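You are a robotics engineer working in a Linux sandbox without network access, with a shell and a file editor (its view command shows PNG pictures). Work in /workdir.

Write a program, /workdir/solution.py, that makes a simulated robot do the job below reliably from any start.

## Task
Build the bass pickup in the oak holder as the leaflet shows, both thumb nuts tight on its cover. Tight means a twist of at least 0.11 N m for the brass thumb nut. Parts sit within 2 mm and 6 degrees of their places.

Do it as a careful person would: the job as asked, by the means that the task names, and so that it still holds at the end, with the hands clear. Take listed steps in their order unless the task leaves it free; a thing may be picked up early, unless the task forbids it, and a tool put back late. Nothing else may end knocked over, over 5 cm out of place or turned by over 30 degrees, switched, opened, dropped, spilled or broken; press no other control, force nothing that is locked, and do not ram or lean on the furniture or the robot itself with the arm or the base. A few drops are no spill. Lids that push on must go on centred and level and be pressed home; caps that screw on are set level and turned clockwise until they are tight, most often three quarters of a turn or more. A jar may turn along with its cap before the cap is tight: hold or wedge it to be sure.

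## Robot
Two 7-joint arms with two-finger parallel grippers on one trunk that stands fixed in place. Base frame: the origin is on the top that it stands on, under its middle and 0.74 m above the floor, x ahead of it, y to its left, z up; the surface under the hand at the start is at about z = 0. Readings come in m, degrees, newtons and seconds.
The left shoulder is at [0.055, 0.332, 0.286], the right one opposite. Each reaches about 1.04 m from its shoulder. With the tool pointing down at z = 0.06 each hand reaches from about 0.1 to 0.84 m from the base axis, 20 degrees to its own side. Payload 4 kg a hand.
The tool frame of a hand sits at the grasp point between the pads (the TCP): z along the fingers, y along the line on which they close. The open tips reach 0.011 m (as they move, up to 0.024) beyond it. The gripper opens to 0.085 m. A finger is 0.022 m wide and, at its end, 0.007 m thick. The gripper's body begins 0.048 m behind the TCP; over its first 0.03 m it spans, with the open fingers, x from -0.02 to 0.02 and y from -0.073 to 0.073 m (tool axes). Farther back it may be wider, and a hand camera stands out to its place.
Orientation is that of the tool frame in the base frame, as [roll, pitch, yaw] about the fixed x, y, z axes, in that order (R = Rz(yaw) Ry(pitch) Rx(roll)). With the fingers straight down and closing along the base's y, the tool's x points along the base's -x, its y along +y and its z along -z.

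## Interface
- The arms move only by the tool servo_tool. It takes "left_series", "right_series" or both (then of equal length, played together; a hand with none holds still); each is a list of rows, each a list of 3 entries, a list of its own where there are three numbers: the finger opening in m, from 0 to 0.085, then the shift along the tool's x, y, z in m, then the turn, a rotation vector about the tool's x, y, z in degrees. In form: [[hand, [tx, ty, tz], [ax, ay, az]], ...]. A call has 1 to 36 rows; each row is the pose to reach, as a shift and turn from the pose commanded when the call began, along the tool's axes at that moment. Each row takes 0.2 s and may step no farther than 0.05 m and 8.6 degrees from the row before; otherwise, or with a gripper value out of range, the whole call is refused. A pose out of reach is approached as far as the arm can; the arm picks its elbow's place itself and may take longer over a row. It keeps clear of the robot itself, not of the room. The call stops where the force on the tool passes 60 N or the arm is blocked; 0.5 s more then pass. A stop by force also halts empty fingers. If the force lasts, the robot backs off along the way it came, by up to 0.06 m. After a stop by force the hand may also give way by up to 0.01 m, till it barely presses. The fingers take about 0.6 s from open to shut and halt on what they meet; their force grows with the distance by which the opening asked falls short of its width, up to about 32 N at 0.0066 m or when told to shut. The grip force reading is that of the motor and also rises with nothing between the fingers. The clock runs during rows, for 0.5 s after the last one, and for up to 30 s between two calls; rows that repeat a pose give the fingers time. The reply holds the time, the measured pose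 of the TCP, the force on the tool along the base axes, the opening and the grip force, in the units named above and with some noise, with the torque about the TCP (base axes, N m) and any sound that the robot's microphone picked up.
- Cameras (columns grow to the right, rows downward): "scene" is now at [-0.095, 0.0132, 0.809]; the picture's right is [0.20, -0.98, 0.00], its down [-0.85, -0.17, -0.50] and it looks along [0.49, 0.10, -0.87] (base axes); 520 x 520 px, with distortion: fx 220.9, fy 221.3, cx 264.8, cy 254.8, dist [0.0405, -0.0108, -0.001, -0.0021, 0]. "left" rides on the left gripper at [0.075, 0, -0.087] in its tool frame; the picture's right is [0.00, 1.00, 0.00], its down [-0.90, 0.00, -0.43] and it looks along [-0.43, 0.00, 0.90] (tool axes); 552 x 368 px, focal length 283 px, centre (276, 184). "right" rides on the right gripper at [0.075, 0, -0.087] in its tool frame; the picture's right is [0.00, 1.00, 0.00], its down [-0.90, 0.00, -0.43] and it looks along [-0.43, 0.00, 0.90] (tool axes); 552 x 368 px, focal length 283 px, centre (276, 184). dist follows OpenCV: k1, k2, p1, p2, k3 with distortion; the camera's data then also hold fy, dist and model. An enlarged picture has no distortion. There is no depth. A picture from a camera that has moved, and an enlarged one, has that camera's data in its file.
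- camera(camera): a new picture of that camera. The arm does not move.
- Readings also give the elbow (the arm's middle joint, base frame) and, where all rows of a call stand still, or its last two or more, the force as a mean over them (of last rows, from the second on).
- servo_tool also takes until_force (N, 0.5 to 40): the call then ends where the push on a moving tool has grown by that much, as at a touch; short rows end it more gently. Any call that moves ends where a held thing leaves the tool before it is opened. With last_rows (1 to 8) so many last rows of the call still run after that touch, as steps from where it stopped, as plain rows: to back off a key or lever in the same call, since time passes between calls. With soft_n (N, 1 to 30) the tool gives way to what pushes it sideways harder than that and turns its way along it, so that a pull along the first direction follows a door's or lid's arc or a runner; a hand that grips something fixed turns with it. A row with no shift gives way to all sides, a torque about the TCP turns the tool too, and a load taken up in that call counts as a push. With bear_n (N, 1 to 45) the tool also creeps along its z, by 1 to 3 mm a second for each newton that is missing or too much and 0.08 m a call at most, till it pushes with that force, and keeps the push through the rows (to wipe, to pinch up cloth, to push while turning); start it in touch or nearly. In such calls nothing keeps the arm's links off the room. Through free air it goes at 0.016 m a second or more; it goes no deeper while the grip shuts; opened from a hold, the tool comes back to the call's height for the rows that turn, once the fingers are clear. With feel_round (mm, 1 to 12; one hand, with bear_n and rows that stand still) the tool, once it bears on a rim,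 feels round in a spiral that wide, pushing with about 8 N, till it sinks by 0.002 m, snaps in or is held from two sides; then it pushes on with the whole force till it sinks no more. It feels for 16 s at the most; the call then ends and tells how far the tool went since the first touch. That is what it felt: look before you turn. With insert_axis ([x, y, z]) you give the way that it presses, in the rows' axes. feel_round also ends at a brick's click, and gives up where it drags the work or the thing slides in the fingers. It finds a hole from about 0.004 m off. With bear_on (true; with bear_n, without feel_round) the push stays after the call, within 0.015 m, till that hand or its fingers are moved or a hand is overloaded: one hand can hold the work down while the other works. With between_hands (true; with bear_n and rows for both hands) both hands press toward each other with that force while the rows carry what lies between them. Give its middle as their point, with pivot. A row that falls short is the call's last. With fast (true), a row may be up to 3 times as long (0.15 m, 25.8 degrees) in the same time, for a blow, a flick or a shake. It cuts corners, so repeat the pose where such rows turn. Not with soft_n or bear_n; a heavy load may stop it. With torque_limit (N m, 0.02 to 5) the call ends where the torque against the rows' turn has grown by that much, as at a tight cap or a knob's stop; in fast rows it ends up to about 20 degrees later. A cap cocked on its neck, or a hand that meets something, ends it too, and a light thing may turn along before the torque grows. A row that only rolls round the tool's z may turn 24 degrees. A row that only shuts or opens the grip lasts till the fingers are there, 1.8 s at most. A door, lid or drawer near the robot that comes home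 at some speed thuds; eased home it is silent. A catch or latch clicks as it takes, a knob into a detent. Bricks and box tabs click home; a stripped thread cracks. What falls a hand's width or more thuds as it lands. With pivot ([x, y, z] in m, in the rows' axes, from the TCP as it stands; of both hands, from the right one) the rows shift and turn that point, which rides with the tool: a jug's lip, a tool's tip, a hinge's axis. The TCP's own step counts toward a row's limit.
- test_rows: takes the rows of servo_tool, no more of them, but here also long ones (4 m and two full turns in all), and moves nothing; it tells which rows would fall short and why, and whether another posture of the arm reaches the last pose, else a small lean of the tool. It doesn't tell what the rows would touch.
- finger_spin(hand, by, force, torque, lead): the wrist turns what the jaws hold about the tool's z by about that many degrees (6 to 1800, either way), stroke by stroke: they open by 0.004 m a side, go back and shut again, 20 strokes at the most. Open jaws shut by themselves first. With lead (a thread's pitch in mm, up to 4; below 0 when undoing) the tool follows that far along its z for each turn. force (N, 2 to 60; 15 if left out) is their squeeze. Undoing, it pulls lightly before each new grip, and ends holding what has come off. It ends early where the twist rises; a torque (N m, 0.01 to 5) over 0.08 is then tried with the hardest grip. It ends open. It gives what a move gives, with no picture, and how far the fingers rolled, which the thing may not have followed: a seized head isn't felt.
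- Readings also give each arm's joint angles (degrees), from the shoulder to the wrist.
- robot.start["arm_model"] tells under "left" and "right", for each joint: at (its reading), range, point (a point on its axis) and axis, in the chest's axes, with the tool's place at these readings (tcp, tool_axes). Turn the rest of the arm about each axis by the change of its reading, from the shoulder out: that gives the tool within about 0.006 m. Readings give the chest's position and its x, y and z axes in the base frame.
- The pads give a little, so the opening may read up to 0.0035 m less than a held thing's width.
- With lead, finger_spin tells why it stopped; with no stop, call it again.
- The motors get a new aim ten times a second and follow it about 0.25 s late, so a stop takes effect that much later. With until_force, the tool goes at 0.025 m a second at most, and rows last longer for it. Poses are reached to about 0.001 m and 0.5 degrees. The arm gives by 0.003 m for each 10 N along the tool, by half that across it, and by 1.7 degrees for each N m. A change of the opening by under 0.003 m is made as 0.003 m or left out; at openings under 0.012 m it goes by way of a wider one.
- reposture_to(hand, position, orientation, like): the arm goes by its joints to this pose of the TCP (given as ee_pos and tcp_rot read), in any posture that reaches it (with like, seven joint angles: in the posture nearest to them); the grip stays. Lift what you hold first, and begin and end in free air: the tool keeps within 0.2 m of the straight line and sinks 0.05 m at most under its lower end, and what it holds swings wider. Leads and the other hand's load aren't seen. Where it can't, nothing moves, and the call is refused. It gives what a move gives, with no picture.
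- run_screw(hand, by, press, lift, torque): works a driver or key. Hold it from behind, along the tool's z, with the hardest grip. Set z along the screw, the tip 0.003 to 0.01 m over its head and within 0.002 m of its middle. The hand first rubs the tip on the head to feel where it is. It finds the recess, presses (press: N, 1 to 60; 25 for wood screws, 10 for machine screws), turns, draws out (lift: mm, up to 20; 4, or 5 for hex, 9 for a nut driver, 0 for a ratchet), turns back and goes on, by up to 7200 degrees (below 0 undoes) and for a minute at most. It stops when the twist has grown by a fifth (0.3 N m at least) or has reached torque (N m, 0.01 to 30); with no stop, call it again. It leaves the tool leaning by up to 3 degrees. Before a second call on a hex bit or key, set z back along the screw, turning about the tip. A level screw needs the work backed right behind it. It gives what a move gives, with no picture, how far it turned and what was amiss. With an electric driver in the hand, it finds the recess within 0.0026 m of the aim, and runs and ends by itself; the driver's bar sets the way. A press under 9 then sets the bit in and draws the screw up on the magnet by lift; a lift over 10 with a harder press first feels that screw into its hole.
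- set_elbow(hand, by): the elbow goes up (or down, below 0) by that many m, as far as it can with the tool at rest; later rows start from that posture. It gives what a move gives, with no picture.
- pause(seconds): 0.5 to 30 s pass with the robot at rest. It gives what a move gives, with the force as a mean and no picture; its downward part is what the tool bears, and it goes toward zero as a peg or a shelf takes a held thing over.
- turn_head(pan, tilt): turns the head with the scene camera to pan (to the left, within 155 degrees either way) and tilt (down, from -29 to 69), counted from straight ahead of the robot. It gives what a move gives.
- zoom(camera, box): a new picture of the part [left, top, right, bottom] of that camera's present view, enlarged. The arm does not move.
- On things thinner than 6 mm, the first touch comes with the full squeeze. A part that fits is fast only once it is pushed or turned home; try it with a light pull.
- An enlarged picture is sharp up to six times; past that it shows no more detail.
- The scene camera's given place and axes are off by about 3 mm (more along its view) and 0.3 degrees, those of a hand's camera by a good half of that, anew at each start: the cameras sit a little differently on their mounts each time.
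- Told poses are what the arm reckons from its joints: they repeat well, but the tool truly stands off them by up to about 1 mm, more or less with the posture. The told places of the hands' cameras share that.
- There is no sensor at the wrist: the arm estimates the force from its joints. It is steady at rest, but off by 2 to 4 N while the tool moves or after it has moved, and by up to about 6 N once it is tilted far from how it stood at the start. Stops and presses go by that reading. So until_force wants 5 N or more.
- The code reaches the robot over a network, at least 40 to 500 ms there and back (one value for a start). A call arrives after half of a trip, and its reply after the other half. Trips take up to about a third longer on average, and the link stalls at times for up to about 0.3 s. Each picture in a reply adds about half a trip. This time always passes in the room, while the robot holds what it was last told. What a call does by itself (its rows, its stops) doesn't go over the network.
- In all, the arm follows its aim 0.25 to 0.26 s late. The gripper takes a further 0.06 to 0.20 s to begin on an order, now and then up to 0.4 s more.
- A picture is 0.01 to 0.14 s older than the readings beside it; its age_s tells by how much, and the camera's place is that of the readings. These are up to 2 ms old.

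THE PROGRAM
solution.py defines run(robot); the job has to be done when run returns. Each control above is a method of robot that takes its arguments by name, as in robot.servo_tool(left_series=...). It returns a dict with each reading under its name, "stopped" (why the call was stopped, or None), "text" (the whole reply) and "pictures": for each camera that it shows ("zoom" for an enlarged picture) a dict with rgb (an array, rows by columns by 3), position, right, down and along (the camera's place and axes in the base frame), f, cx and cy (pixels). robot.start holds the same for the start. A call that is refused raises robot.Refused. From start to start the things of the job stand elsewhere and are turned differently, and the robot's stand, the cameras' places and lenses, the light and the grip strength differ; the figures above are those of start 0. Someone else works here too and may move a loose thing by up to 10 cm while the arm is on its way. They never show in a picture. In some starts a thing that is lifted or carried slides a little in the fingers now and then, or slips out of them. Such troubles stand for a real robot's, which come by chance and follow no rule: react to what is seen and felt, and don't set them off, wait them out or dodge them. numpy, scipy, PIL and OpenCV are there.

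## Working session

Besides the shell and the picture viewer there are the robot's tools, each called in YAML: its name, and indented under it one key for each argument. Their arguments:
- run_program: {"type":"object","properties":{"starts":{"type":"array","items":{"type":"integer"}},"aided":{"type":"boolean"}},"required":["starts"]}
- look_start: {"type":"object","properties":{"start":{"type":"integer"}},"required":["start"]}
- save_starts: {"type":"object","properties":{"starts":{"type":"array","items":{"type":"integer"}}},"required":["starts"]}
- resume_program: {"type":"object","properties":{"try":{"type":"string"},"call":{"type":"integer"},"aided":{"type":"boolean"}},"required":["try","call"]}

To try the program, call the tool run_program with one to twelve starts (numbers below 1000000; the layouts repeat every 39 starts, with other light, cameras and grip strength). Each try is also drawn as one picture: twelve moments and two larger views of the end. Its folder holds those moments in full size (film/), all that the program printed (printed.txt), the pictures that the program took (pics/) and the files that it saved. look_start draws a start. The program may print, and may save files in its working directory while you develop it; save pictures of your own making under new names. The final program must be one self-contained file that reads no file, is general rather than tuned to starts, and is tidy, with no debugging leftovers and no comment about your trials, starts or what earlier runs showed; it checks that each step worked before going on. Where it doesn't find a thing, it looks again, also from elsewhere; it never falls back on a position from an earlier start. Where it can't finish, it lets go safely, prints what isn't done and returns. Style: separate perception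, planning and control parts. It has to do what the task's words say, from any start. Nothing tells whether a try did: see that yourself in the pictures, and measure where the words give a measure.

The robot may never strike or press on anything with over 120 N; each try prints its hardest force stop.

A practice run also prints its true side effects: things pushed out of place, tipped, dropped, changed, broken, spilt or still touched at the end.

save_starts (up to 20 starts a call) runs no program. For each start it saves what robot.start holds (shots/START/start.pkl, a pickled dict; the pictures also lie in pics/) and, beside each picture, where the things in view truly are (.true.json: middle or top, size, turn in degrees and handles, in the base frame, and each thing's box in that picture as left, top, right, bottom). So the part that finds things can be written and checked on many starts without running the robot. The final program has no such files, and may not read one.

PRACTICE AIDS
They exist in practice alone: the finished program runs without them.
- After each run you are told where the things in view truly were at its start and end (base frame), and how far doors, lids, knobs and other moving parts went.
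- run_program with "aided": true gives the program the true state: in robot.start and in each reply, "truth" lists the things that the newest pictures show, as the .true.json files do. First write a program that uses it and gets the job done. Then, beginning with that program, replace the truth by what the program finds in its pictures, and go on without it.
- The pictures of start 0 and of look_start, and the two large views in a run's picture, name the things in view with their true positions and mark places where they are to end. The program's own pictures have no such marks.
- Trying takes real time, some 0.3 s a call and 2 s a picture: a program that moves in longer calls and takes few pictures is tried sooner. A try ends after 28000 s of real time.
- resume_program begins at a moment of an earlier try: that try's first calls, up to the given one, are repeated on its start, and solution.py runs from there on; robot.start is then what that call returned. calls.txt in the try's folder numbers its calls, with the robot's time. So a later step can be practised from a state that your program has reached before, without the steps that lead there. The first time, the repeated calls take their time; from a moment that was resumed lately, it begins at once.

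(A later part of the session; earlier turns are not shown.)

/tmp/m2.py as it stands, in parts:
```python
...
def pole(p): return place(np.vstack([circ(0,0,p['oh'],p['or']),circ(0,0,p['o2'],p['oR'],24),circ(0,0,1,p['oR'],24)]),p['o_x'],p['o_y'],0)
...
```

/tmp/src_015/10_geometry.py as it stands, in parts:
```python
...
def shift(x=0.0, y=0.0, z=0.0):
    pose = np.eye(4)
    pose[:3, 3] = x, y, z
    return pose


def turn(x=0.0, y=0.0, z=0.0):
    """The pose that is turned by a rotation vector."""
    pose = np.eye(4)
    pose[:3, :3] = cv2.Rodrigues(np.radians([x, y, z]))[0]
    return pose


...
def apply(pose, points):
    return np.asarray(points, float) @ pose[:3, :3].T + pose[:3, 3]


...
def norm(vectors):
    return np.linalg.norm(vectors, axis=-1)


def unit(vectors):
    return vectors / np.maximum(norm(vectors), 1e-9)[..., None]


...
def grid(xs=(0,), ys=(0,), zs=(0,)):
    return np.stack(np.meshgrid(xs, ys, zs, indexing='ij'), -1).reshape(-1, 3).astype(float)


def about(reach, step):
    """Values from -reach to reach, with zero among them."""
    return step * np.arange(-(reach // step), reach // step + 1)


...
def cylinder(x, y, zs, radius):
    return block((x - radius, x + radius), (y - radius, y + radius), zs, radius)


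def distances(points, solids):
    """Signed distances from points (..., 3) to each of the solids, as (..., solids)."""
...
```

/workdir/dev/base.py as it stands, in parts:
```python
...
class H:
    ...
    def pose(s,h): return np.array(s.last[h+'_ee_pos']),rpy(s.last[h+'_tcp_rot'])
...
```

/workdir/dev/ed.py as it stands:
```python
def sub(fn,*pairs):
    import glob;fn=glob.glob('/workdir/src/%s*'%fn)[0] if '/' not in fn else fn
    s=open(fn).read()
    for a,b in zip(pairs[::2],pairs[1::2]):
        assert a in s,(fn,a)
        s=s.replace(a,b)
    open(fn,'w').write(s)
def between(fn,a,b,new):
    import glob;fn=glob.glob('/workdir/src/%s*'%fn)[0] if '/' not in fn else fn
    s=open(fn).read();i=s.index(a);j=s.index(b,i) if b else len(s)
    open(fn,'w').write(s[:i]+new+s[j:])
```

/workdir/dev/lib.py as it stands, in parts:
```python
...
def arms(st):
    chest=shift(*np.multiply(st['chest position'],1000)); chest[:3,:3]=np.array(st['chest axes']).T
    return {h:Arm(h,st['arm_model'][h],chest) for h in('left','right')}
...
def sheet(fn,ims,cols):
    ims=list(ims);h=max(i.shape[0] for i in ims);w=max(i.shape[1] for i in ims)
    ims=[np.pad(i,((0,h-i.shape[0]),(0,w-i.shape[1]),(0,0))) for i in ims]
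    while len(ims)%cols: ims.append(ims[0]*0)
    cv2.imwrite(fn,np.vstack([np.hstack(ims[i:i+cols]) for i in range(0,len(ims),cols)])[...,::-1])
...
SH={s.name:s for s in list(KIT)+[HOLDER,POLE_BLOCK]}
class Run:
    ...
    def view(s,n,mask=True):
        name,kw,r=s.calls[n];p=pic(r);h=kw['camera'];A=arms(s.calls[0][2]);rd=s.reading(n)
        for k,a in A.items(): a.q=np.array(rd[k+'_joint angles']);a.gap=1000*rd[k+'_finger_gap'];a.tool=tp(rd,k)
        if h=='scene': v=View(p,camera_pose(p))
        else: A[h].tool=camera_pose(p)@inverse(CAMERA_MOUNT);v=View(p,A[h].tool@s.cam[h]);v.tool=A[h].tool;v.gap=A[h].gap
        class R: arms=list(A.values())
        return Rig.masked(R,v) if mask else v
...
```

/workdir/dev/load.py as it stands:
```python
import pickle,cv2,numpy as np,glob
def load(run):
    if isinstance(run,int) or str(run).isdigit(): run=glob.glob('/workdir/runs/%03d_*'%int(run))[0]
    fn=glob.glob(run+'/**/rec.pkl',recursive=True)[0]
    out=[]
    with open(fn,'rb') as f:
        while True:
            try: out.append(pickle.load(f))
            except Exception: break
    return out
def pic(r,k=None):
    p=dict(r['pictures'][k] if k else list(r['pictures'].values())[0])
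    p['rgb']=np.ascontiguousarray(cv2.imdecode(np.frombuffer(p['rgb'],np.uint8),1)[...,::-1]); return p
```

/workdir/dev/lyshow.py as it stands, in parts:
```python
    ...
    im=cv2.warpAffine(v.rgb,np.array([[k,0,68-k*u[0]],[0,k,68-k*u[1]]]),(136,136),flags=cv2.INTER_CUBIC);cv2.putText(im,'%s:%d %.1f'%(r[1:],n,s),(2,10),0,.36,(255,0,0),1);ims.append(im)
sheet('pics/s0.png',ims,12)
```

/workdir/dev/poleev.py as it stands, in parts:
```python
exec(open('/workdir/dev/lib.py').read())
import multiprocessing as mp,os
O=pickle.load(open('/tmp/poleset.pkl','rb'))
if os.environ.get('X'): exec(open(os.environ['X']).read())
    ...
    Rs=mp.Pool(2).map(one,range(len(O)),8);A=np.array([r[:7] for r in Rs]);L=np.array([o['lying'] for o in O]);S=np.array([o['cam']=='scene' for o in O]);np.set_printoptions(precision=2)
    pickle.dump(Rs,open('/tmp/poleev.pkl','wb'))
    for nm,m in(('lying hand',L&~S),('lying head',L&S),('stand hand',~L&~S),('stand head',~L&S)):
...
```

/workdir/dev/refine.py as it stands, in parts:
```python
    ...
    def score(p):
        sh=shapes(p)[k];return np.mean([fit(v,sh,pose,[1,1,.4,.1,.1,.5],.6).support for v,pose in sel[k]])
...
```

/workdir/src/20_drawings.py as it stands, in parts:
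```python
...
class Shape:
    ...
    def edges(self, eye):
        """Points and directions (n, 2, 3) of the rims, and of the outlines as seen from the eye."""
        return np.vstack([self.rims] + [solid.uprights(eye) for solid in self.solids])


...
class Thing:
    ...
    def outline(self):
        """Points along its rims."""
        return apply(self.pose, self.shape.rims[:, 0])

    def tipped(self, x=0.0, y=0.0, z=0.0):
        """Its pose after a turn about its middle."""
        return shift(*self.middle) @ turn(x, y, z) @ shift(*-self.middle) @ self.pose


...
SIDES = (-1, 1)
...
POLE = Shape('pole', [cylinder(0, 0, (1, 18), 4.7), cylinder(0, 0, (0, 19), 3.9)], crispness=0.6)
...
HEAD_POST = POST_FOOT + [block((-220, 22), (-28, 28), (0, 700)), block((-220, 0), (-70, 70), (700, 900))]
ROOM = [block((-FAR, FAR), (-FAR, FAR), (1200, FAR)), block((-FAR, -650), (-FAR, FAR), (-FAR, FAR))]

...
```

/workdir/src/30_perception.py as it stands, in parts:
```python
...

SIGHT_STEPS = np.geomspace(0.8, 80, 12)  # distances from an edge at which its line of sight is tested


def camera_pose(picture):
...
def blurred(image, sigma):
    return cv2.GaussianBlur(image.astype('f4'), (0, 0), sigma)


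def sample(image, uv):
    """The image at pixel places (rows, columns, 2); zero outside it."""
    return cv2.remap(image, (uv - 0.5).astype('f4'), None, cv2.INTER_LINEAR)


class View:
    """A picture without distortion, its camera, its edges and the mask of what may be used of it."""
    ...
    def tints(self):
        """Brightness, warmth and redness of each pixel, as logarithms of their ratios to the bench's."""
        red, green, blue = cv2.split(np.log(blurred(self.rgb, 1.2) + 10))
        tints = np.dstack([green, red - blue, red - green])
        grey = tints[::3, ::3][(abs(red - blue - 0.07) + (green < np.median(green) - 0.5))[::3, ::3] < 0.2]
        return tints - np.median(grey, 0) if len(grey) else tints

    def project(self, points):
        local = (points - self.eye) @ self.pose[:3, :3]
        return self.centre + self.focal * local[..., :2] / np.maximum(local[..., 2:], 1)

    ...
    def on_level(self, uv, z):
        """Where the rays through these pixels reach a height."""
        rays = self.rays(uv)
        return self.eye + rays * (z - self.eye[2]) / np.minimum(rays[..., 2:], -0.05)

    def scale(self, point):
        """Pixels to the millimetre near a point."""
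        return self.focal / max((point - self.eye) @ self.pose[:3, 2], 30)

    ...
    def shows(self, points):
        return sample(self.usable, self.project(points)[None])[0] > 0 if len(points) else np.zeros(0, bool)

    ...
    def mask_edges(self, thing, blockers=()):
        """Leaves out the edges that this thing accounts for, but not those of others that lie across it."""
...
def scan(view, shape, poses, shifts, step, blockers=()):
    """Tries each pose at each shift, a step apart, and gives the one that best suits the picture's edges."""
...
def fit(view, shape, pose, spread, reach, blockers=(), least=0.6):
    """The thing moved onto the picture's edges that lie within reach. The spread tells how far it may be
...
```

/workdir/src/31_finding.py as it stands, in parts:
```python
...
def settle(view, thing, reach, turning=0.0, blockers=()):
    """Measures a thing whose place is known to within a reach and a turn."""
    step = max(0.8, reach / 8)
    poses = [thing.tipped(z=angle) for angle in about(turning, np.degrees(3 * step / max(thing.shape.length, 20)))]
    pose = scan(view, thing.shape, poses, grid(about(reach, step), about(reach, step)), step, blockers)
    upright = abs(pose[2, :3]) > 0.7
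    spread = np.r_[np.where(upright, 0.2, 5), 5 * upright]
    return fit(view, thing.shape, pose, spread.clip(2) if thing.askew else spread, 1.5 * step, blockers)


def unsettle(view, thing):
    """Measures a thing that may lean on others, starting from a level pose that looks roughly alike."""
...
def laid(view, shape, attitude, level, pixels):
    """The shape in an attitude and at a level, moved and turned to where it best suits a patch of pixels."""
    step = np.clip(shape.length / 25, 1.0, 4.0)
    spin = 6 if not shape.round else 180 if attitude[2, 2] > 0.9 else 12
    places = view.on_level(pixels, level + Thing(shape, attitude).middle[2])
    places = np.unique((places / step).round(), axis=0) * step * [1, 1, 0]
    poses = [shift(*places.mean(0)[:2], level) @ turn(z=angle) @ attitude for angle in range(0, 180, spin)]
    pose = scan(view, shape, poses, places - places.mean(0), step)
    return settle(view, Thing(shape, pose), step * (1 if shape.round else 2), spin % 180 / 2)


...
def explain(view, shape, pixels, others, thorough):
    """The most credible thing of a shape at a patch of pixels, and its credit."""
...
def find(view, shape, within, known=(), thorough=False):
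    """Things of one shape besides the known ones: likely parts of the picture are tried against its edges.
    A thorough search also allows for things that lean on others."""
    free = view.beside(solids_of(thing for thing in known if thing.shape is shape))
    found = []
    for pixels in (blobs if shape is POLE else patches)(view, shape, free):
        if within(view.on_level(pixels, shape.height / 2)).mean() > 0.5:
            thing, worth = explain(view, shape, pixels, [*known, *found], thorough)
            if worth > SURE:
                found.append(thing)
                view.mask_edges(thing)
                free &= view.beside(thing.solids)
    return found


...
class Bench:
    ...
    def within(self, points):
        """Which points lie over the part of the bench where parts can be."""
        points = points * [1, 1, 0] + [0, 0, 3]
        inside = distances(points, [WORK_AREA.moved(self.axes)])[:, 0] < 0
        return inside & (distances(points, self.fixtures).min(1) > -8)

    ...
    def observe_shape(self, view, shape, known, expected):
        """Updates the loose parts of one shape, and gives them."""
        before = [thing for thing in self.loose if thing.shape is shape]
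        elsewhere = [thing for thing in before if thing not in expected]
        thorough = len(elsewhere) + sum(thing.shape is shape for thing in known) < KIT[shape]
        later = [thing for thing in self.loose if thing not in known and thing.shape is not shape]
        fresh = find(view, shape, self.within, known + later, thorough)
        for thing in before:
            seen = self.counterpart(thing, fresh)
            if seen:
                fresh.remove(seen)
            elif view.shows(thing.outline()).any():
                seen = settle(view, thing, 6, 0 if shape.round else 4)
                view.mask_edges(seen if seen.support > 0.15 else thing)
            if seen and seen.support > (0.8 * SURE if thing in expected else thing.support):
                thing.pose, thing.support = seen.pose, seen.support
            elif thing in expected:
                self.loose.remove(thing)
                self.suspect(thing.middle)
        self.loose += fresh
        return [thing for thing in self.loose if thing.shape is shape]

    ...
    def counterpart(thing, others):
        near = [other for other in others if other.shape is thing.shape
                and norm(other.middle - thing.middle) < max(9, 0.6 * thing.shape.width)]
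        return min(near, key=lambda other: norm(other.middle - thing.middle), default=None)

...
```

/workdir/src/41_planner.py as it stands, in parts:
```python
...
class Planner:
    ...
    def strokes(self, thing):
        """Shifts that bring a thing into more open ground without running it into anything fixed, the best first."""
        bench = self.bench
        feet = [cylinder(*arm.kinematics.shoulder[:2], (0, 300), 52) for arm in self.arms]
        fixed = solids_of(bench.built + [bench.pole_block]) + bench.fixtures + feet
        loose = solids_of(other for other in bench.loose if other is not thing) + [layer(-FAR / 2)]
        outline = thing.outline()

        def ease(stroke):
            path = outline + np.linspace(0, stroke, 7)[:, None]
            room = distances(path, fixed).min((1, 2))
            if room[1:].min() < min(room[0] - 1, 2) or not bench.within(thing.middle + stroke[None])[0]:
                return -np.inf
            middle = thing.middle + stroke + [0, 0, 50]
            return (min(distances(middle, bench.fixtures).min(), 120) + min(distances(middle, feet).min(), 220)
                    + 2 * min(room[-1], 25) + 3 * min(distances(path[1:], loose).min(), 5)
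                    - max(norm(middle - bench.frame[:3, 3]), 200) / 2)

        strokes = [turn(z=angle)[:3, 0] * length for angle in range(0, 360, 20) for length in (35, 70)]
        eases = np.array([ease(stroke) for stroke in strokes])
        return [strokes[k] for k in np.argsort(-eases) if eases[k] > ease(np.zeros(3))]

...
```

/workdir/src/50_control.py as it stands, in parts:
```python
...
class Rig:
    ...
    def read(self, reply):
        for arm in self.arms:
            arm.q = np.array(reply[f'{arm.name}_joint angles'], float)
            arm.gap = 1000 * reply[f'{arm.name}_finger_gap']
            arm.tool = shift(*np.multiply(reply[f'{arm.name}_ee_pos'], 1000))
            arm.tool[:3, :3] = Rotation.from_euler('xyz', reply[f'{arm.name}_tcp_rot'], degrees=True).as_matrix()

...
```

```bash
cd /workdir; export OMP_NUM_THREADS=1 OPENBLAS_NUM_THREADS=1; cat > dev/x2.py <<'E'
P=dict(lo=-.45,hi=.6,margin=3.5,hats=9,floor=.015,blur=.55,halo=2.5,H=9.2,R=4.7,step=.75)
for kv in os.environ.get('M','').split(): k,x=kv.split('=');P[k]=float(x)
def shading(axis,sigma):
    """axis: in the frame of the ray"""
    axis=axis*-np.sign(axis[2]+1e-9);st=P['step'];x,y=np.meshgrid(about(15,st),about(15,st));s=np.hypot(*axis[:2]);e=axis[:2]/max(s,1e-6)
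    p,w=x*e[0]+y*e[1],y*e[0]-x*e[1];R,H=P['R'],P['H']
    bulge=-axis[2]*np.sqrt(np.maximum(R*R-w*w,0));soft=lambda d:np.clip(.5+d/st,0,1)
    body=soft(R-abs(w))*soft(H*s+bulge-abs(p));cap=body*soft(p-H*s+bulge)
    n=int(P['hats']);hats=[(body-cap)*np.maximum(0,1-abs(w.clip(-R+.5,R-.5)-k)/((2*R-1)/(n-1))) for k in np.linspace(-R+.5,R-.5,n)]
    halo=blurred(body,P['halo']/st);dist=ndimage.distance_transform_edt(body<.5)*st
    W=np.clip((P['margin']+1-dist)/2,0,1)
    B=np.dstack([1+0*p,p,w,halo,halo*p,halo*w,blurred(np.dstack(hats+[cap]),sigma/st)])
    Q=np.linalg.qr((B*np.sqrt(W)[...,None]).reshape(-1,B.shape[2]))[0]
    return W.ravel().astype('f4'),(Q*np.sqrt(W).reshape(-1,1)).astype('f4')
def match(view,centre,axes,reach=9):
    st=P['step'];r=unit(centre-view.eye);u=unit(np.cross(r,view.pose[:3,1]));F=np.array([u,np.cross(r,u),r]);sc=view.focal/norm(centre-view.eye)
    g=about(15+reach,st);x,y=np.meshgrid(g,g);uv=view.project(centre+x[...,None]*F[0]+y[...,None]*F[1])
    I=sample(view.lum,uv);I=(I-np.median(I)).clip(P['lo'],P['hi']);n=len(about(15,st))
    win=np.lib.stride_tricks.sliding_window_view(I,(n,n));m=win.shape[0];win=win.reshape(m*m,-1);sq=win**2;out=[]
    for a in axes:
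        W,Q=shading(F@a,np.hypot(P['blur'],0)*max(1,1.7/sc)+.1);c=(win@Q)**2
        null=sq@W-c[:,:6].sum(1);score=c[:,6:].sum(1)/(null+P['floor']**2*W.sum());k=score.argmax();o=st*(np.array([k%m,k//m])-m//2)
        out.append((score[k],view.project(centre+o@F[:2]),a))
    return out
def prep(v): v.lum=blurred(np.log(v.rgb.astype('f4').mean(2)+10),.7);return v
def laid(view,shape,att,level,px):
    up=att[2,2]>.9;z=level+(9.5 if up else 4.7);c=view.on_level(px.mean(0),z)
    s,uv,a=max(match(view,c,[np.array([0,0,1.])] if up else [turn(z=k)[:3,0] for k in range(0,180,12)]),key=lambda t:t[0]);c=view.on_level(uv,z)
    if not up: s,uv,a=max(match(view,c,[turn(z=k)[:3,:3]@a for k in (-6,-3,0,3,6)],1.5),key=lambda t:t[0]);c=view.on_level(uv,z)
    return Thing(POLE,shift(c[0],c[1],level)@turn(z=np.degrees(np.arctan2(a[1],a[0])))@att,s)
credit=lambda v,t,o:t.support
SURE=float(os.environ.get('S',.55))
E
for m in "" "hi=1.5" "margin=2.5" "margin=5" ; do echo "== $m"; X=dev/x2.py M="$m" python3 dev/poleev.py ; done
```

```text
== 
lying hand 96 good 78 wrong class 4 off 10 own [0.53 0.74 0.83] other [0.47 0.65] err [1.22 4.91] yaw [0. 3.]
lying head 11 good 11 wrong class 0 off 0 own [0.67 0.7  0.76] other [0.46 0.59] err [4.24 5.93] yaw [2. 3.]
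stand hand 98 good 28 wrong class 22 off 2 own [0.37 0.44 0.51] other [0.53 0.65] err [ 1.72 10.41] yaw 
stand head 39 good 7 wrong class 22 off 4 own [0.45 0.5  0.56] other [0.56 0.64] err [5.89 9.55] yaw 
neg  [0.16 0.33 0.4 ] [0.25 0.48 0.54] time 0.03
== hi=1.5
lying hand 96 good 77 wrong class 4 off 11 own [0.53 0.73 0.84] other [0.47 0.65] err [1.22 4.89] yaw [0. 3.]
lying head 11 good 11 wrong class 0 off 0 own [0.67 0.7  0.76] other [0.45 0.59] err [4.24 5.93] yaw [2. 3.]
stand hand 98 good 27 wrong class 24 off 2 own [0.37 0.44 0.51] other [0.54 0.65] err [ 1.72 10.41] yaw 
stand head 39 good 7 wrong class 22 off 4 own [0.45 0.5  0.56] other [0.56 0.64] err [5.89 9.55] yaw 
neg  [0.16 0.34 0.4 ] [0.25 0.48 0.54] time 0.03
== margin=2.5
lying hand 96 good 67 wrong class 8 off 27 own [0.61 0.75 0.86] other [0.56 0.73] err [ 1.33 10.4 ] yaw [ 0. 33.]
lying head 11 good 11 wrong class 0 off 0 own [0.68 0.73 0.78] other [0.54 0.67] err [3.97 4.97] yaw [2. 3.]
stand hand 98 good 27 wrong class 43 off 21 own [0.46 0.51 0.57] other [0.59 0.73] err [ 6.04 10.96] yaw 
stand head 39 good 9 wrong class 22 off 13 own [0.54 0.59 0.61] other [0.62 0.71] err [ 5.42 10.1 ] yaw 
neg  [0.21 0.44 0.51] [0.36 0.58 0.62] time 0.03
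== margin=5
lying hand 96 good 82 wrong class 0 off 8 own [0.54 0.72 0.82] other [0.4  0.62] err [1.16 2.7 ] yaw [0. 3.]
lying head 11 good 11 wrong class 0 off 0 own [0.62 0.68 0.75] other [0.39 0.5 ] err [4.27 5.78] yaw [3. 3.]
stand hand 98 good 26 wrong class 3 off 0 own [0.28 0.39 0.48] other [0.46 0.55] err [ 1.52 10.17] yaw 
stand head 39 good 2 wrong class 5 off 2 own [0.39 0.46 0.5 ] other [0.5  0.56] err [5.92 9.55] yaw 
neg  [0.11 0.23 0.3 ] [0.17 0.38 0.42] time 0.03
```

```bash
cd /workdir; export OMP_NUM_THREADS=1 OPENBLAS_NUM_THREADS=1; python3 - <<'E'
s=open('dev/x2.py').read()
s=s.replace("def laid(view,shape,att,level,px):\n","laid0=laid;credit0=credit\ndef laid(view,shape,att,level,px):\n    if att[2,2]>.9: return laid0(view,shape,att,level,px)\n").replace("credit=lambda v,t,o:t.support","credit=lambda v,t,o:t.support if t.lean>45 else credit0(v,t,o)").replace("os.environ.get('S',.55)","os.environ.get('S',.5)").replace("margin=3.5","margin=5").replace("floor=.015","floor=.025")
open('dev/x2.py','w').write(s)
E
for m in "halo=4" "halo=4 lo=-.25 hi=.4" "halo=2.5 lo=-.25 hi=.4" "halo=3 lo=-.3 hi=.8 hats=12 blur=.35" "halo=3 lo=-.3 hi=.8 hats=7" "halo=3 lo=-.3 hi=.8 H=8.7"  "halo=3 lo=-.3 hi=.8" ; do echo "== $m"; X=dev/x2.py M="$m" python3 dev/poleev.py | grep -v head ; done
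cat > dev/polebad.py <<'E'
exec(open('/workdir/dev/lib.py').read())
O=pickle.load(open('/tmp/poleset.pkl','rb'));Rs=pickle.load(open('/tmp/poleev.pkl','rb'));ims=[]
for o,r in zip(O,Rs):
    k=int(o['lying'])
    if o['cam']=='scene' or (r[k]>float(sys.argv[1]) and r[k]>r[1-k] and r[2]<2.5): continue
    v=View(o['pic'],o['pose']);u=v.project(o['c']);z=4/o['scale'];im=cv2.warpAffine(v.rgb,np.array([[z,0,90-z*u[0]],[0,z,90-z*u[1]]]),(180,180),flags=cv2.INTER_CUBIC)
    for p in (v.project(apply(r[7][1],v.edges(POLE,r[7][1])[:,0]))-u)*z+90: cv2.circle(im,tuple(p.astype(int).tolist()),1,(0,255,0),-1)
    cv2.putText(im,'%s:%d %s %.2f %.2f'%(o['run'][1:],o['n'],'SL'[k],r[0],r[1]),(2,10),0,.4,(255,0,0),1);ims.append(im)
sheet('pics/s0.png',ims[:27],9)
E
python3 dev/polebad.py .55
```

```text
== halo=4
lying hand 96 good 84 wrong class 1 off 9 own [0.56 0.72 0.82] other [0.27 0.47] err [1.22 2.86] yaw [0. 3.]
stand hand 98 good 96 wrong class 0 off 1 own [0.57 0.65 0.72] other [0.45 0.52] err [0.99 1.92] yaw 
neg  [0.1  0.13 0.18] [0.15 0.38 0.43] time 0.03
== halo=4 lo=-.25 hi=.4
lying hand 96 good 80 wrong class 1 off 14 own [0.6  0.76 0.83] other [0.27 0.47] err [1.25 3.13] yaw [0. 3.]
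stand hand 98 good 96 wrong class 0 off 1 own [0.57 0.65 0.72] other [0.44 0.53] err [0.99 1.92] yaw 
neg  [0.1  0.13 0.18] [0.19 0.35 0.41] time 0.04
== halo=2.5 lo=-.25 hi=.4
lying hand 96 good 79 wrong class 1 off 14 own [0.57 0.73 0.81] other [0.27 0.47] err [1.29 3.18] yaw [0. 3.]
stand hand 98 good 95 wrong class 1 off 1 own [0.57 0.65 0.72] other [0.44 0.56] err [0.99 1.92] yaw 
neg  [0.1  0.13 0.18] [0.17 0.33 0.4 ] time 0.04
== halo=3 lo=-.3 hi=.8 hats=12 blur=.35
lying hand 96 good 80 wrong class 2 off 11 own [0.52 0.73 0.84] other [0.27 0.47] err [1.21 2.87] yaw [0. 3.]
stand hand 98 good 96 wrong class 0 off 1 own [0.57 0.65 0.72] other [0.41 0.51] err [0.99 1.92] yaw 
neg  [0.1  0.13 0.18] [0.13 0.32 0.38] time 0.05
== halo=3 lo=-.3 hi=.8 hats=7
lying hand 96 good 84 wrong class 1 off 9 own [0.53 0.73 0.85] other [0.27 0.47] err [1.23 2.7 ] yaw [0. 3.]
stand hand 98 good 95 wrong class 1 off 1 own [0.57 0.65 0.72] other [0.44 0.54] err [0.99 1.92] yaw 
neg  [0.1  0.13 0.18] [0.14 0.35 0.4 ] time 0.04
== halo=3 lo=-.3 hi=.8 H=8.7
lying hand 96 good 78 wrong class 1 off 14 own [0.55 0.71 0.86] other [0.27 0.47] err [1.34 3.34] yaw [0.  4.5]
stand hand 98 good 96 wrong class 0 off 1 own [0.57 0.65 0.72] other [0.44 0.54] err [0.99 1.92] yaw 
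neg  [0.1  0.13 0.18] [0.13 0.35 0.4 ] time 0.04
== halo=3 lo=-.3 hi=.8
lying hand 96 good 82 wrong class 1 off 11 own [0.53 0.74 0.85] other [0.27 0.47] err [1.22 2.98] yaw [0. 3.]
stand hand 98 good 95 wrong class 1 off 1 own [0.57 0.65 0.72] other [0.44 0.55] err [0.99 1.92] yaw 
neg  [0.1  0.13 0.18] [0.15 0.35 0.41] time 0.03
```

View /workdir/pics/s0.png

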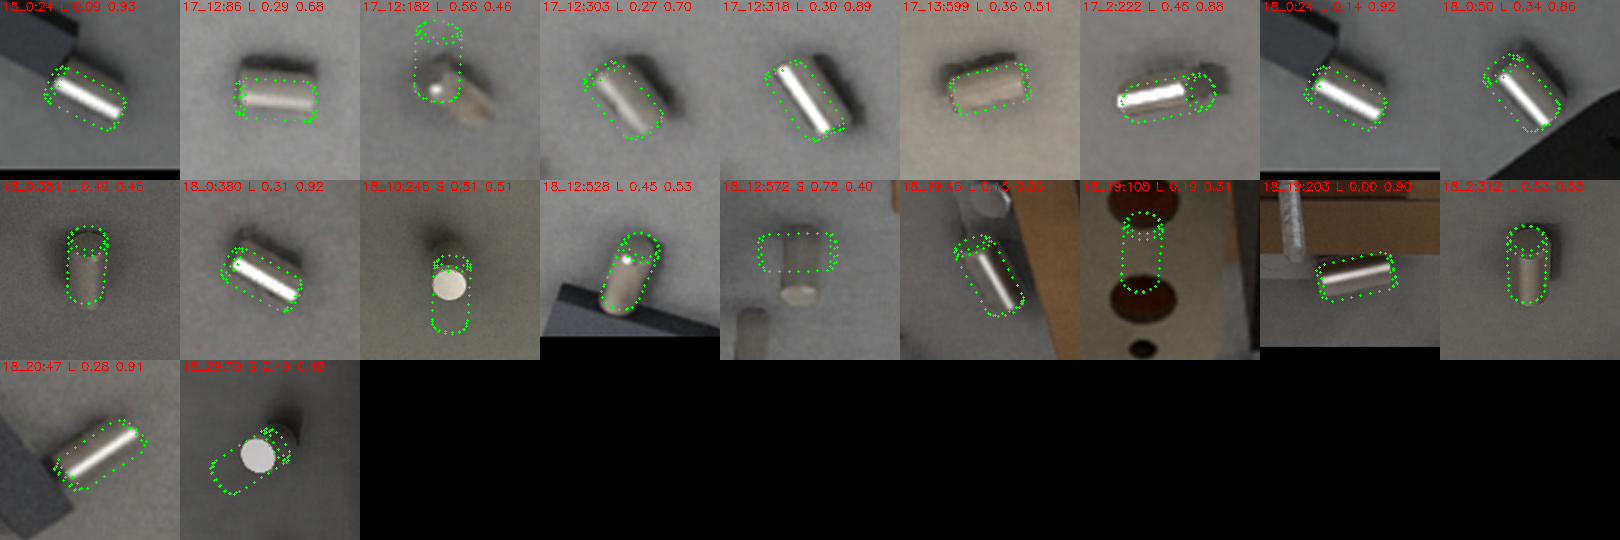

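```bash
cd /workdir; export OMP_NUM_THREADS=1 OPENBLAS_NUM_THREADS=1; python3 - <<'E'
s=open('dev/x2.py').read()
s=s.replace("halo=2.5,","halo=3.5,stripes=1,extra=0,").replace("hats=9","hats=8").replace("lo=-.45,hi=.6","lo=-.45,hi=.8")
s=s.replace("""    B=np.dstack([1+0*p,p,w,halo,halo*p,halo*w,blurred(np.dstack(hats+[cap]),sigma/st)])
""","""    null=[1+0*p,p,w,halo,halo*p,halo*w]
    if P['stripes']: null+=[blurred(np.maximum(0,1-abs(w-k)/((2*R-1)/(n-1))),sigma/st) for k in np.linspace(-R+.5,R-.5,n)]
    P['nn']=len(null)
    B=np.dstack(null+[blurred(np.dstack(hats+[cap]+([(body-cap)*p,cap*p] if P['extra'] else [])),sigma/st)])
""").replace("c[:,:6]","c[:,:P['nn']]").replace("c[:,6:]","c[:,P['nn']:]")
open('dev/x2.py','w').write(s)
E
for m in "stripes=0" "stripes=0 extra=1" "" "extra=1" "extra=1 floor=.012" "extra=1 floor=.012 margin=6.5" ; do echo "== $m"; S=.42 X=dev/x2.py M="$m" python3 dev/poleev.py | grep -v head ; done
```

```text
== stripes=0
lying hand 96 good 86 wrong class 2 off 7 own [0.54 0.73 0.81] other [0.27 0.47] err [1.22 2.31] yaw [0. 3.]
stand hand 98 good 97 wrong class 0 off 1 own [0.57 0.65 0.72] other [0.45 0.52] err [0.99 1.92] yaw 
neg  [0.1  0.13 0.18] [0.14 0.37 0.42] time 0.04
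== stripes=0 extra=1
lying hand 96 good 86 wrong class 0 off 9 own [0.61 0.75 0.86] other [0.27 0.47] err [1.23 2.46] yaw [0. 3.]
stand hand 98 good 94 wrong class 3 off 1 own [0.57 0.65 0.72] other [0.51 0.62] err [0.99 1.92] yaw 
neg  [0.1  0.13 0.18] [0.18 0.41 0.45] time 0.03
== 
lying hand 96 good 84 wrong class 2 off 11 own [0.48 0.66 0.78] other [0.27 0.47] err [1.19 2.63] yaw [0. 3.]
stand hand 98 good 97 wrong class 0 off 1 own [0.57 0.65 0.72] other [0.41 0.51] err [0.99 1.92] yaw 
neg  [0.1  0.13 0.18] [0.16 0.31 0.38] time 0.04
== extra=1
lying hand 96 good 89 wrong class 0 off 7 own [0.58 0.68 0.82] other [0.27 0.47] err [1.08 2.25] yaw [0. 3.]
stand hand 98 good 92 wrong class 5 off 1 own [0.57 0.65 0.72] other [0.49 0.61] err [0.99 1.92] yaw 
neg  [0.1  0.13 0.18] [0.2  0.36 0.42] time 0.04
== extra=1 floor=.012
lying hand 96 good 88 wrong class 0 off 8 own [0.61 0.7  0.84] other [0.27 0.47] err [1.11 2.25] yaw [0. 3.]
stand hand 98 good 91 wrong class 6 off 1 own [0.57 0.65 0.72] other [0.53 0.64] err [0.99 1.92] yaw 
neg  [0.1  0.13 0.18] [0.23 0.38 0.46] time 0.05
== extra=1 floor=.012 margin=6.5
lying hand 96 good 87 wrong class 0 off 9 own [0.58 0.7  0.85] other [0.27 0.47] err [1.08 2.37] yaw [0. 3.]
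stand hand 98 good 90 wrong class 7 off 1 own [0.57 0.65 0.72] other [0.55 0.65] err [0.99 1.92] yaw 
neg  [0.1  0.13 0.18] [0.22 0.34 0.42] time 0.05
```

```bash
cd /workdir; export OMP_NUM_THREADS=1 OPENBLAS_NUM_THREADS=1; cat >> src/30_perception.py <<'E'

def shadings(axis, blur):
    """The weights of a window round a pole, and orthonormal patterns of brightness in it: first those of
    the ground, of shadows and of passing lines, then the pole's own. The axis has its z along the line of sight."""
    axis = axis * (1 if axis[2] < 0 else -1)
    spots = about(WINDOW, TEXEL) + 1j * about(WINDOW, TEXEL)[:, None]
    spots = spots * np.exp(-1j * np.arctan2(axis[1], axis[0]))
    along, across = spots.real, spots.imag
    radius, half = POLE.width / 2, (POLE.height / 2 - 0.3) * np.hypot(*axis[:2])
    bulge = -axis[2] * np.sqrt(np.maximum(radius ** 2 - across ** 2, 0))
    body = np.clip(0.5 + np.array([radius - abs(across), half + bulge - abs(along)]) / TEXEL, 0, 1).prod(0)
    end = body * np.clip(0.5 + (along - half + bulge) / TEXEL, 0, 1)
    stripes = [np.maximum(0, 1 - abs(across - middle) / 1.2) for middle in np.linspace(-4.2, 4.2, 8)]
    own = [(body - end) * pattern for pattern in stripes + [along]] + [end, end * along]
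    ground = [shade * slope for shade in (1, blurred(body, 3.5 / TEXEL)) for slope in (1 + 0 * along, along, across)]
    patterns = np.dstack(ground + [blurred(np.dstack(stripes + own), blur / TEXEL)])
    roots = np.sqrt(np.clip(3 - ndimage.distance_transform_edt(body < 0.5) * TEXEL / 2, 0, 1)).reshape(-1, 1)
    basis = (roots * np.linalg.qr(roots * patterns.reshape(len(roots), -1))[0]).astype('f4')
    return (roots ** 2).astype('f4'), basis[:, :-len(own)], basis[:, -len(own):]


def gleam(view, pole, reach, turns):
    """Measures a pole on its side, whose outline is faint, by its shading: stripes that run from end to end.
    Its support is the share of the contrast round it that these explain."""
    ray = unit(pole.middle - view.eye)
    right = unit(np.cross(view.pose[:3, 1], ray))
    frame = np.array([right, np.cross(ray, right), ray])
    steps, size = about(WINDOW + reach, TEXEL), len(about(WINDOW, TEXEL))
    patch = sample(view.tints[..., 0], view.project(pole.middle + np.dstack(np.meshgrid(steps, steps)) @ frame[:2]))
    windows = np.lib.stride_tricks.sliding_window_view((patch - np.median(patch)).clip(-0.45, 0.8), (size, size))
    count, windows = len(windows), windows.reshape(-1, size * size)
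    squares, shares = windows ** 2, []
    for angle in turns:
        weights, ground, own = shadings(frame @ pole.tipped(z=angle)[:3, 2], max(0.65, 1.4 / view.scale(pole.middle)))
        shares.append(norm(windows @ own) ** 2 / ((squares + 0.025 ** 2) @ weights[:, 0] - norm(windows @ ground) ** 2))
    which, row, column = np.unravel_index(np.argmax(shares), (len(turns), count, count))
    middle = pole.middle + TEXEL * (np.array([column, row]) - count // 2) @ frame[:2]
    pose = shift(*view.on_level(view.project(middle), pole.middle[2]) - pole.middle) @ pole.tipped(z=turns[which])
    return Thing(POLE, pose, (np.max(shares) - 0.1) * view.shows(middle[None])[0])

E
python3 - <<'E'
exec(open('/workdir/dev/ed.py').read())
sub('30',"is tested\n","is tested\nWINDOW, TEXEL = 15.0, 0.75  # half the width and the grain of the window in which a pole's shading is judged\n")
sub('31','''    step = max(0.8, reach / 8)
    poses = [thing''','''    step = max(0.8, reach / 8)
    poses = [thing''','''    return fit(view, thing.shape, pose, spread.clip(2) if thing.askew else spread, 1.5 * step, blockers)
''','''    seen = [fit(view, thing.shape, pose, spread.clip(2) if thing.askew else spread, 1.5 * step, blockers)]
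    if thing.shape is POLE and thing.lean > 45:
        seen.append(gleam(view, thing, reach, about(turning, 3)))
    return max(seen, key=lambda thing: thing.support)
''','''    pose = scan(view, shape, poses, places - places.mean(0), step)
    return settle(view, Thing(shape, pose), step * (1 if shape.round else 2), spin % 180 / 2)
''','''    rough = [Thing(shape, scan(view, shape, poses, places - places.mean(0), step))]
    if shape is POLE and rough[0].lean > 45:
        rough.append(gleam(view, Thing(shape, poses[0]), 9, range(0, 180, spin)))
    seen = [settle(view, thing, step * (1.5 if shape.round else 2), spin % 180 / 2) for thing in rough]
    return max(seen, key=lambda thing: thing.support)
''',"            if worth > SURE:\n","            if worth > SURE and within(thing.middle[None])[0]:\n",
"distances(points, self.fixtures).min(1) > -8)","distances(points, self.fixtures).min(1) > -8) & (distances(points, ARM_FEET).min(1) > 2)")
between('31',"        fresh = find(view, shape, self.within","            if seen and seen.support > (0.8",'''        again = {thing: settle(view, thing, 6, 4 if not shape.round else 15 if thing.lean > 45 else 0)
                 for thing in before if view.shows(thing.outline()).any()}
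        fresh = find(view, shape, self.within, known + later, thorough)
        for thing in before:
            seen, rival = again.get(thing), self.counterpart(thing, fresh)
            if rival:
                fresh.remove(rival)
                if not seen or rival.support > seen.support + (0.12 if abs(rival.lean - thing.lean) > 45 else -0.05):
                    seen = rival
            if seen and seen is not rival:
                view.mask_edges(seen if seen.support > 0.15 else thing)
''')
sub('20',"ROOM = [","ARM_FEET = [cylinder(55, side * 332, (0, 300), 52) for side in SIDES]\nROOM = [")
sub('41',"        feet = [cylinder(*arm.kinematics.shoulder[:2], (0, 300), 52) for arm in self.arms]\n","","bench.fixtures + feet","bench.fixtures + ARM_FEET","distances(middle, feet)","distances(middle, ARM_FEET)")
E
python3 dev/poleev.py; python3 - <<'E'
exec(open('/workdir/dev/lib.py').read())
import glob
print({tuple(arms(pickle.load(open(f,'rb')))['left'].kinematics.shoulder.round()) for f in glob.glob('shots/*/start.pkl')})
E
cat dev/evalfind.py | head -40
```

```text
lying hand 96 good 77 wrong class 1 off 12 own [0.42 0.55 0.67] other [0.27 0.47] err [1.28 3.09] yaw [0. 3.]
lying head 11 good 10 wrong class 0 off 1 own [0.47 0.5  0.55] other [0.26 0.43] err [4.74 5.15] yaw [ 2. 12.]
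stand hand 98 good 97 wrong class 0 off 1 own [0.57 0.65 0.72] other [0.43 0.56] err [0.99 1.92] yaw 
stand head 39 good 27 wrong class 0 off 10 own [0.49 0.72 0.77] other [0.41 0.59] err [ 4.38 10.31] yaw 
neg  [0.1  0.13 0.18] [0.08 0.2  0.29] time 0.10
{(np.float64(60.0), np.float64(330.0), np.float64(286.0))}
exec(open('/workdir/dev/lib.py').read())
import multiprocessing as mp, collections
cv2.setNumThreads(1)
TN={'pickup base plate':'base plate','bar magnet':'magnet','wound coil':'coil','steel pole':'pole','pickup cover':'cover','brass thumb nut':'thumb nut'}
def cases(R,every=1):
    last=None;out=[]
    for n,(c,kw,r) in R.calls.items():
        if c!='zoom' or n<13 or 'truth' not in r: continue
        h=kw['camera'];p=r['pictures']['zoom']
        if h!='scene' and R.reading(n)[h+'_finger_gap']<.08: continue
        key=np.r_[np.array(p['position'])*1000,np.array(p['along'])*200]
        if h!='scene' and any(norm(key-k)<6 for k,_ in out[-12:]): continue
        out.append((key,n))
    return [n for _,n in out][::every]
def one(rn):
    R=Run(rn);res=[]
    allt=[(n,TN[t['name']],np.array(t['centre'])*1000) for n,(c,kw,r) in R.calls.items() if c=='zoom' for t in r.get('truth',[]) if t['name'] in TN]
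    for n in cases(R,EVERY):
        v=R.view(n);B=R.bench(max(n,R.states[0][0]+1));old=B.loose
        B.loose=[t for t in old if not t.shape.round and not v.shows(t.corners(3)).all()];kept=list(B.loose)
        ok=v.usable&v.beside(B.leaflet.solids+HEAD_POST[:3]);t0=time.process_time()
        if R.calls[n][1]['camera']=='scene':
            B.frame=settle(v,Thing(HOLDER,B.frame),6,1).pose if v.shows(Thing(HOLDER,B.frame).corners()).mean()>.4 else B.frame
        else: B.register(v) if v.shows(Thing(HOLDER,B.frame).corners()).mean()>.4 else 0
        B.observe(v);dt=time.process_time()-t0;seen=[t for t in B.loose if t not in kept]
        tr=[(TN[t['name']],np.array(t['centre'])*1000,t) for t in R.calls[n][2]['truth'] if t['name'] in TN]
        for name,c,t in tr:
            if norm((c-B.frame[:3,3])[:2]/[22,75])<1 and t['tilt']==0 and c[2]>15: continue
            T=Thing(SH[name],shift(*c)@turn(z=t['yaw'])@shift(z=-SH[name].height/2))
            if not (sample(ok,v.project(T.corners(1))[None])>0).all() or any(k.shape.name==name and norm(k.middle-c)<15 for k in kept): continue
            m=min((s for s in seen if s.shape.name==name),key=lambda s:norm(s.middle-c),default=None)
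            hit=m is not None and norm(m.middle-c)<(14 if R.calls[n][1]['camera']=='scene' else 5)
            if hit and SH[name].round and (m.pose[2,2]>.7)!=(t['tilt']<45 or t['tilt']>135): hit=False
            res.append((rn,n,name,'hit' if hit else 'miss',v.scale(c),m.support if hit else 0,c,R.calls[n][1]['camera']=='scene',t['tilt'],norm((m.middle-c)[:2]) if hit else 0))
        for s in seen:
            if not any(nm==s.shape.name and norm(c-s.middle)<15 for k,nm,c in allt): res.append((rn,n,s.shape.name,'false',v.scale(s.middle),s.support,s.middle,R.calls[n][1]['camera']=='scene',0,0))
        res.append((rn,n,'view','time',dt,0,0,0,0,0))
    return res
EVERY=int(sys.argv[1]);RUNS=sys.argv[2:] or ['014_1','014_3','014_4','015_0','015_1','015_3','015_4','015_5','015_7']
if __name__=='__main__':
```

```bash
cd /workdir; export OMP_NUM_THREADS=1 OPENBLAS_NUM_THREADS=1; python3 - <<'E'
exec(open('/workdir/dev/ed.py').read())
between('31',"def settle(","def unsettle(",'''def settle(view, thing, reach, turning=0.0, blockers=()):
    """Measures a thing whose place is known to within a reach and a turn."""
    seen = [gleam(view, thing, reach, about(turning, 3))] if thing.shape is POLE and thing.lean > 45 else []
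    if not seen or thing.bottom > 1:
        step = max(0.8, reach / 8)
        poses = [thing.tipped(z=angle) for angle in about(turning, np.degrees(3 * step / max(thing.shape.length, 20)))]
        pose = scan(view, thing.shape, poses, grid(about(reach, step), about(reach, step)), step, blockers)
        upright = abs(pose[2, :3]) > 0.7
        spread = np.r_[np.where(upright, 0.2, 5), 5 * upright]
        seen.append(fit(view, thing.shape, pose, spread.clip(2) if thing.askew else spread, 1.5 * step, blockers))
    return max(seen, key=lambda thing: thing.support)


''')
between('31',"    rough = [Thing(shape, scan","    seen = [settle(view, thing, step",'''    rough = [gleam(view, Thing(shape, poses[0]), 9, range(0, 180, spin))] if shape is POLE and attitude[2, 2] < 0.1 else []
    if not rough or level > 1:
        rough.append(Thing(shape, scan(view, shape, poses, places - places.mean(0), step)))
''')
E
python3 dev/poleev.py; sed -n 40,60p dev/evalfind.py; time python3 dev/evalfind.py 4 018_0 018_2 018_10 018_12 018_19 018_20 018_17 018_32
```

```text
lying hand 96 good 77 wrong class 3 off 10 own [0.42 0.53 0.67] other [0.27 0.47] err [1.28 2.78] yaw [0. 3.]
lying head 11 good 10 wrong class 0 off 1 own [0.47 0.5  0.55] other [0.26 0.43] err [4.74 5.15] yaw [ 2. 12.]
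stand hand 98 good 97 wrong class 0 off 1 own [0.57 0.65 0.72] other [0.38 0.5 ] err [0.99 1.92] yaw 
stand head 39 good 27 wrong class 0 off 10 own [0.49 0.72 0.77] other [0.36 0.45] err [ 4.38 10.31] yaw 
neg  [0.1  0.13 0.18] [0.   0.19 0.27] time 0.06
if __name__=='__main__':
    res=sum(mp.Pool(2).map(one,RUNS,1),[]);pickle.dump(res,open('/tmp/res.pkl','wb'))
    T=[r[4] for r in res if r[3]=='time'];print('views',len(T),'cpu %.2f max %.2f'%(np.mean(T),max(T)))
    for name in TN.values():
        o=name.ljust(10)
        for lab,f in (('scene',lambda r:r[7]),('far',lambda r:not r[7] and r[4]<2),('near',lambda r:not r[7] and r[4]>=2)):
            x=[r for r in res if r[2]==name and f(r)];h=[r[5] for r in x if r[3]=='hit'];fp=[r[5] for r in x if r[3]=='false']
            o+=' | %s %d/%d s%.2f/%.2f fp%d(%.2f)'%(lab,len(h),len(h)+sum(r[3]=='miss' for r in x),np.percentile(h or [0],10),np.median(h or [0]),len(fp),max(fp or [0]))
        print(o)
views 143 cpu 1.91 max 7.23
base plate | scene 2/2 s0.59/0.62 fp0(0.00) | far 1/1 s0.67/0.67 fp0(0.00) | near 0/0 s0.00/0.00 fp0(0.00)
magnet     | scene 3/3 s0.89/0.89 fp1(0.57) | far 4/5 s0.82/0.84 fp0(0.00) | near 11/12 s0.68/0.83 fp0(0.00)
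coil       | scene 7/7 s0.65/0.68 fp0(0.00) | far 6/6 s0.64/0.66 fp0(0.00) | near 1/1 s0.66/0.66 fp0(0.00)
pole       | scene 58/60 s0.67/0.77 fp27(1.17) | far 35/36 s0.61/0.73 fp5(0.72) | near 15/16 s0.67/0.72 fp9(0.69)
cover      | scene 0/0 s0.00/0.00 fp0(0.00) | far 2/2 s0.70/0.77 fp0(0.00) | near 0/0 s0.00/0.00 fp0(0.00)
thumb nut  | scene 8/9 s0.62/0.64 fp3(0.66) | far 9/9 s0.63/0.66 fp3(0.75) | near 2/2 s0.68/0.68 fp1(0.70)
real	2m33.282s
user	4m35.770s
sys	0m2.900s
```

```bash
cd /workdir; export OMP_NUM_THREADS=1; cat > dev/seemiss.py <<'E'
exec(open('/workdir/dev/lib.py').read())
res=[r for r in pickle.load(open('/tmp/res.pkl','rb')) if r[3]=='miss' or r[3]=='false' and (not r[7] or r[5]<.6)];RR={};ims=[];seen=set()
for rn,n,name,kind,s,su,c,*_ in res:
    key=(rn,name,kind,tuple((c/15).round()))
    if key in seen: continue
    seen.add(key);R=RR.get(rn) or RR.setdefault(rn,Run(rn));v=R.view(n,False);u=v.project(c);k=(2.6 if SH[name].round else 1.2)/s
    im=cv2.warpAffine(v.rgb,np.array([[k,0,80-k*u[0]],[0,k,80-k*u[1]]]),(160,160),flags=cv2.INTER_CUBIC);cv2.putText(im,'%s:%d %s %s %.2f'%(rn[1:],n,name[-4:],kind[0],su),(2,10),0,.38,(255,0,0),1);cv2.putText(im,str(c.round().astype(int)),(2,155),0,.38,(255,0,0),1);ims.append(im)
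sheet('pics/s0.png',ims[:40],10)
E
python3 dev/seemiss.py
```

```text
(no output)
```

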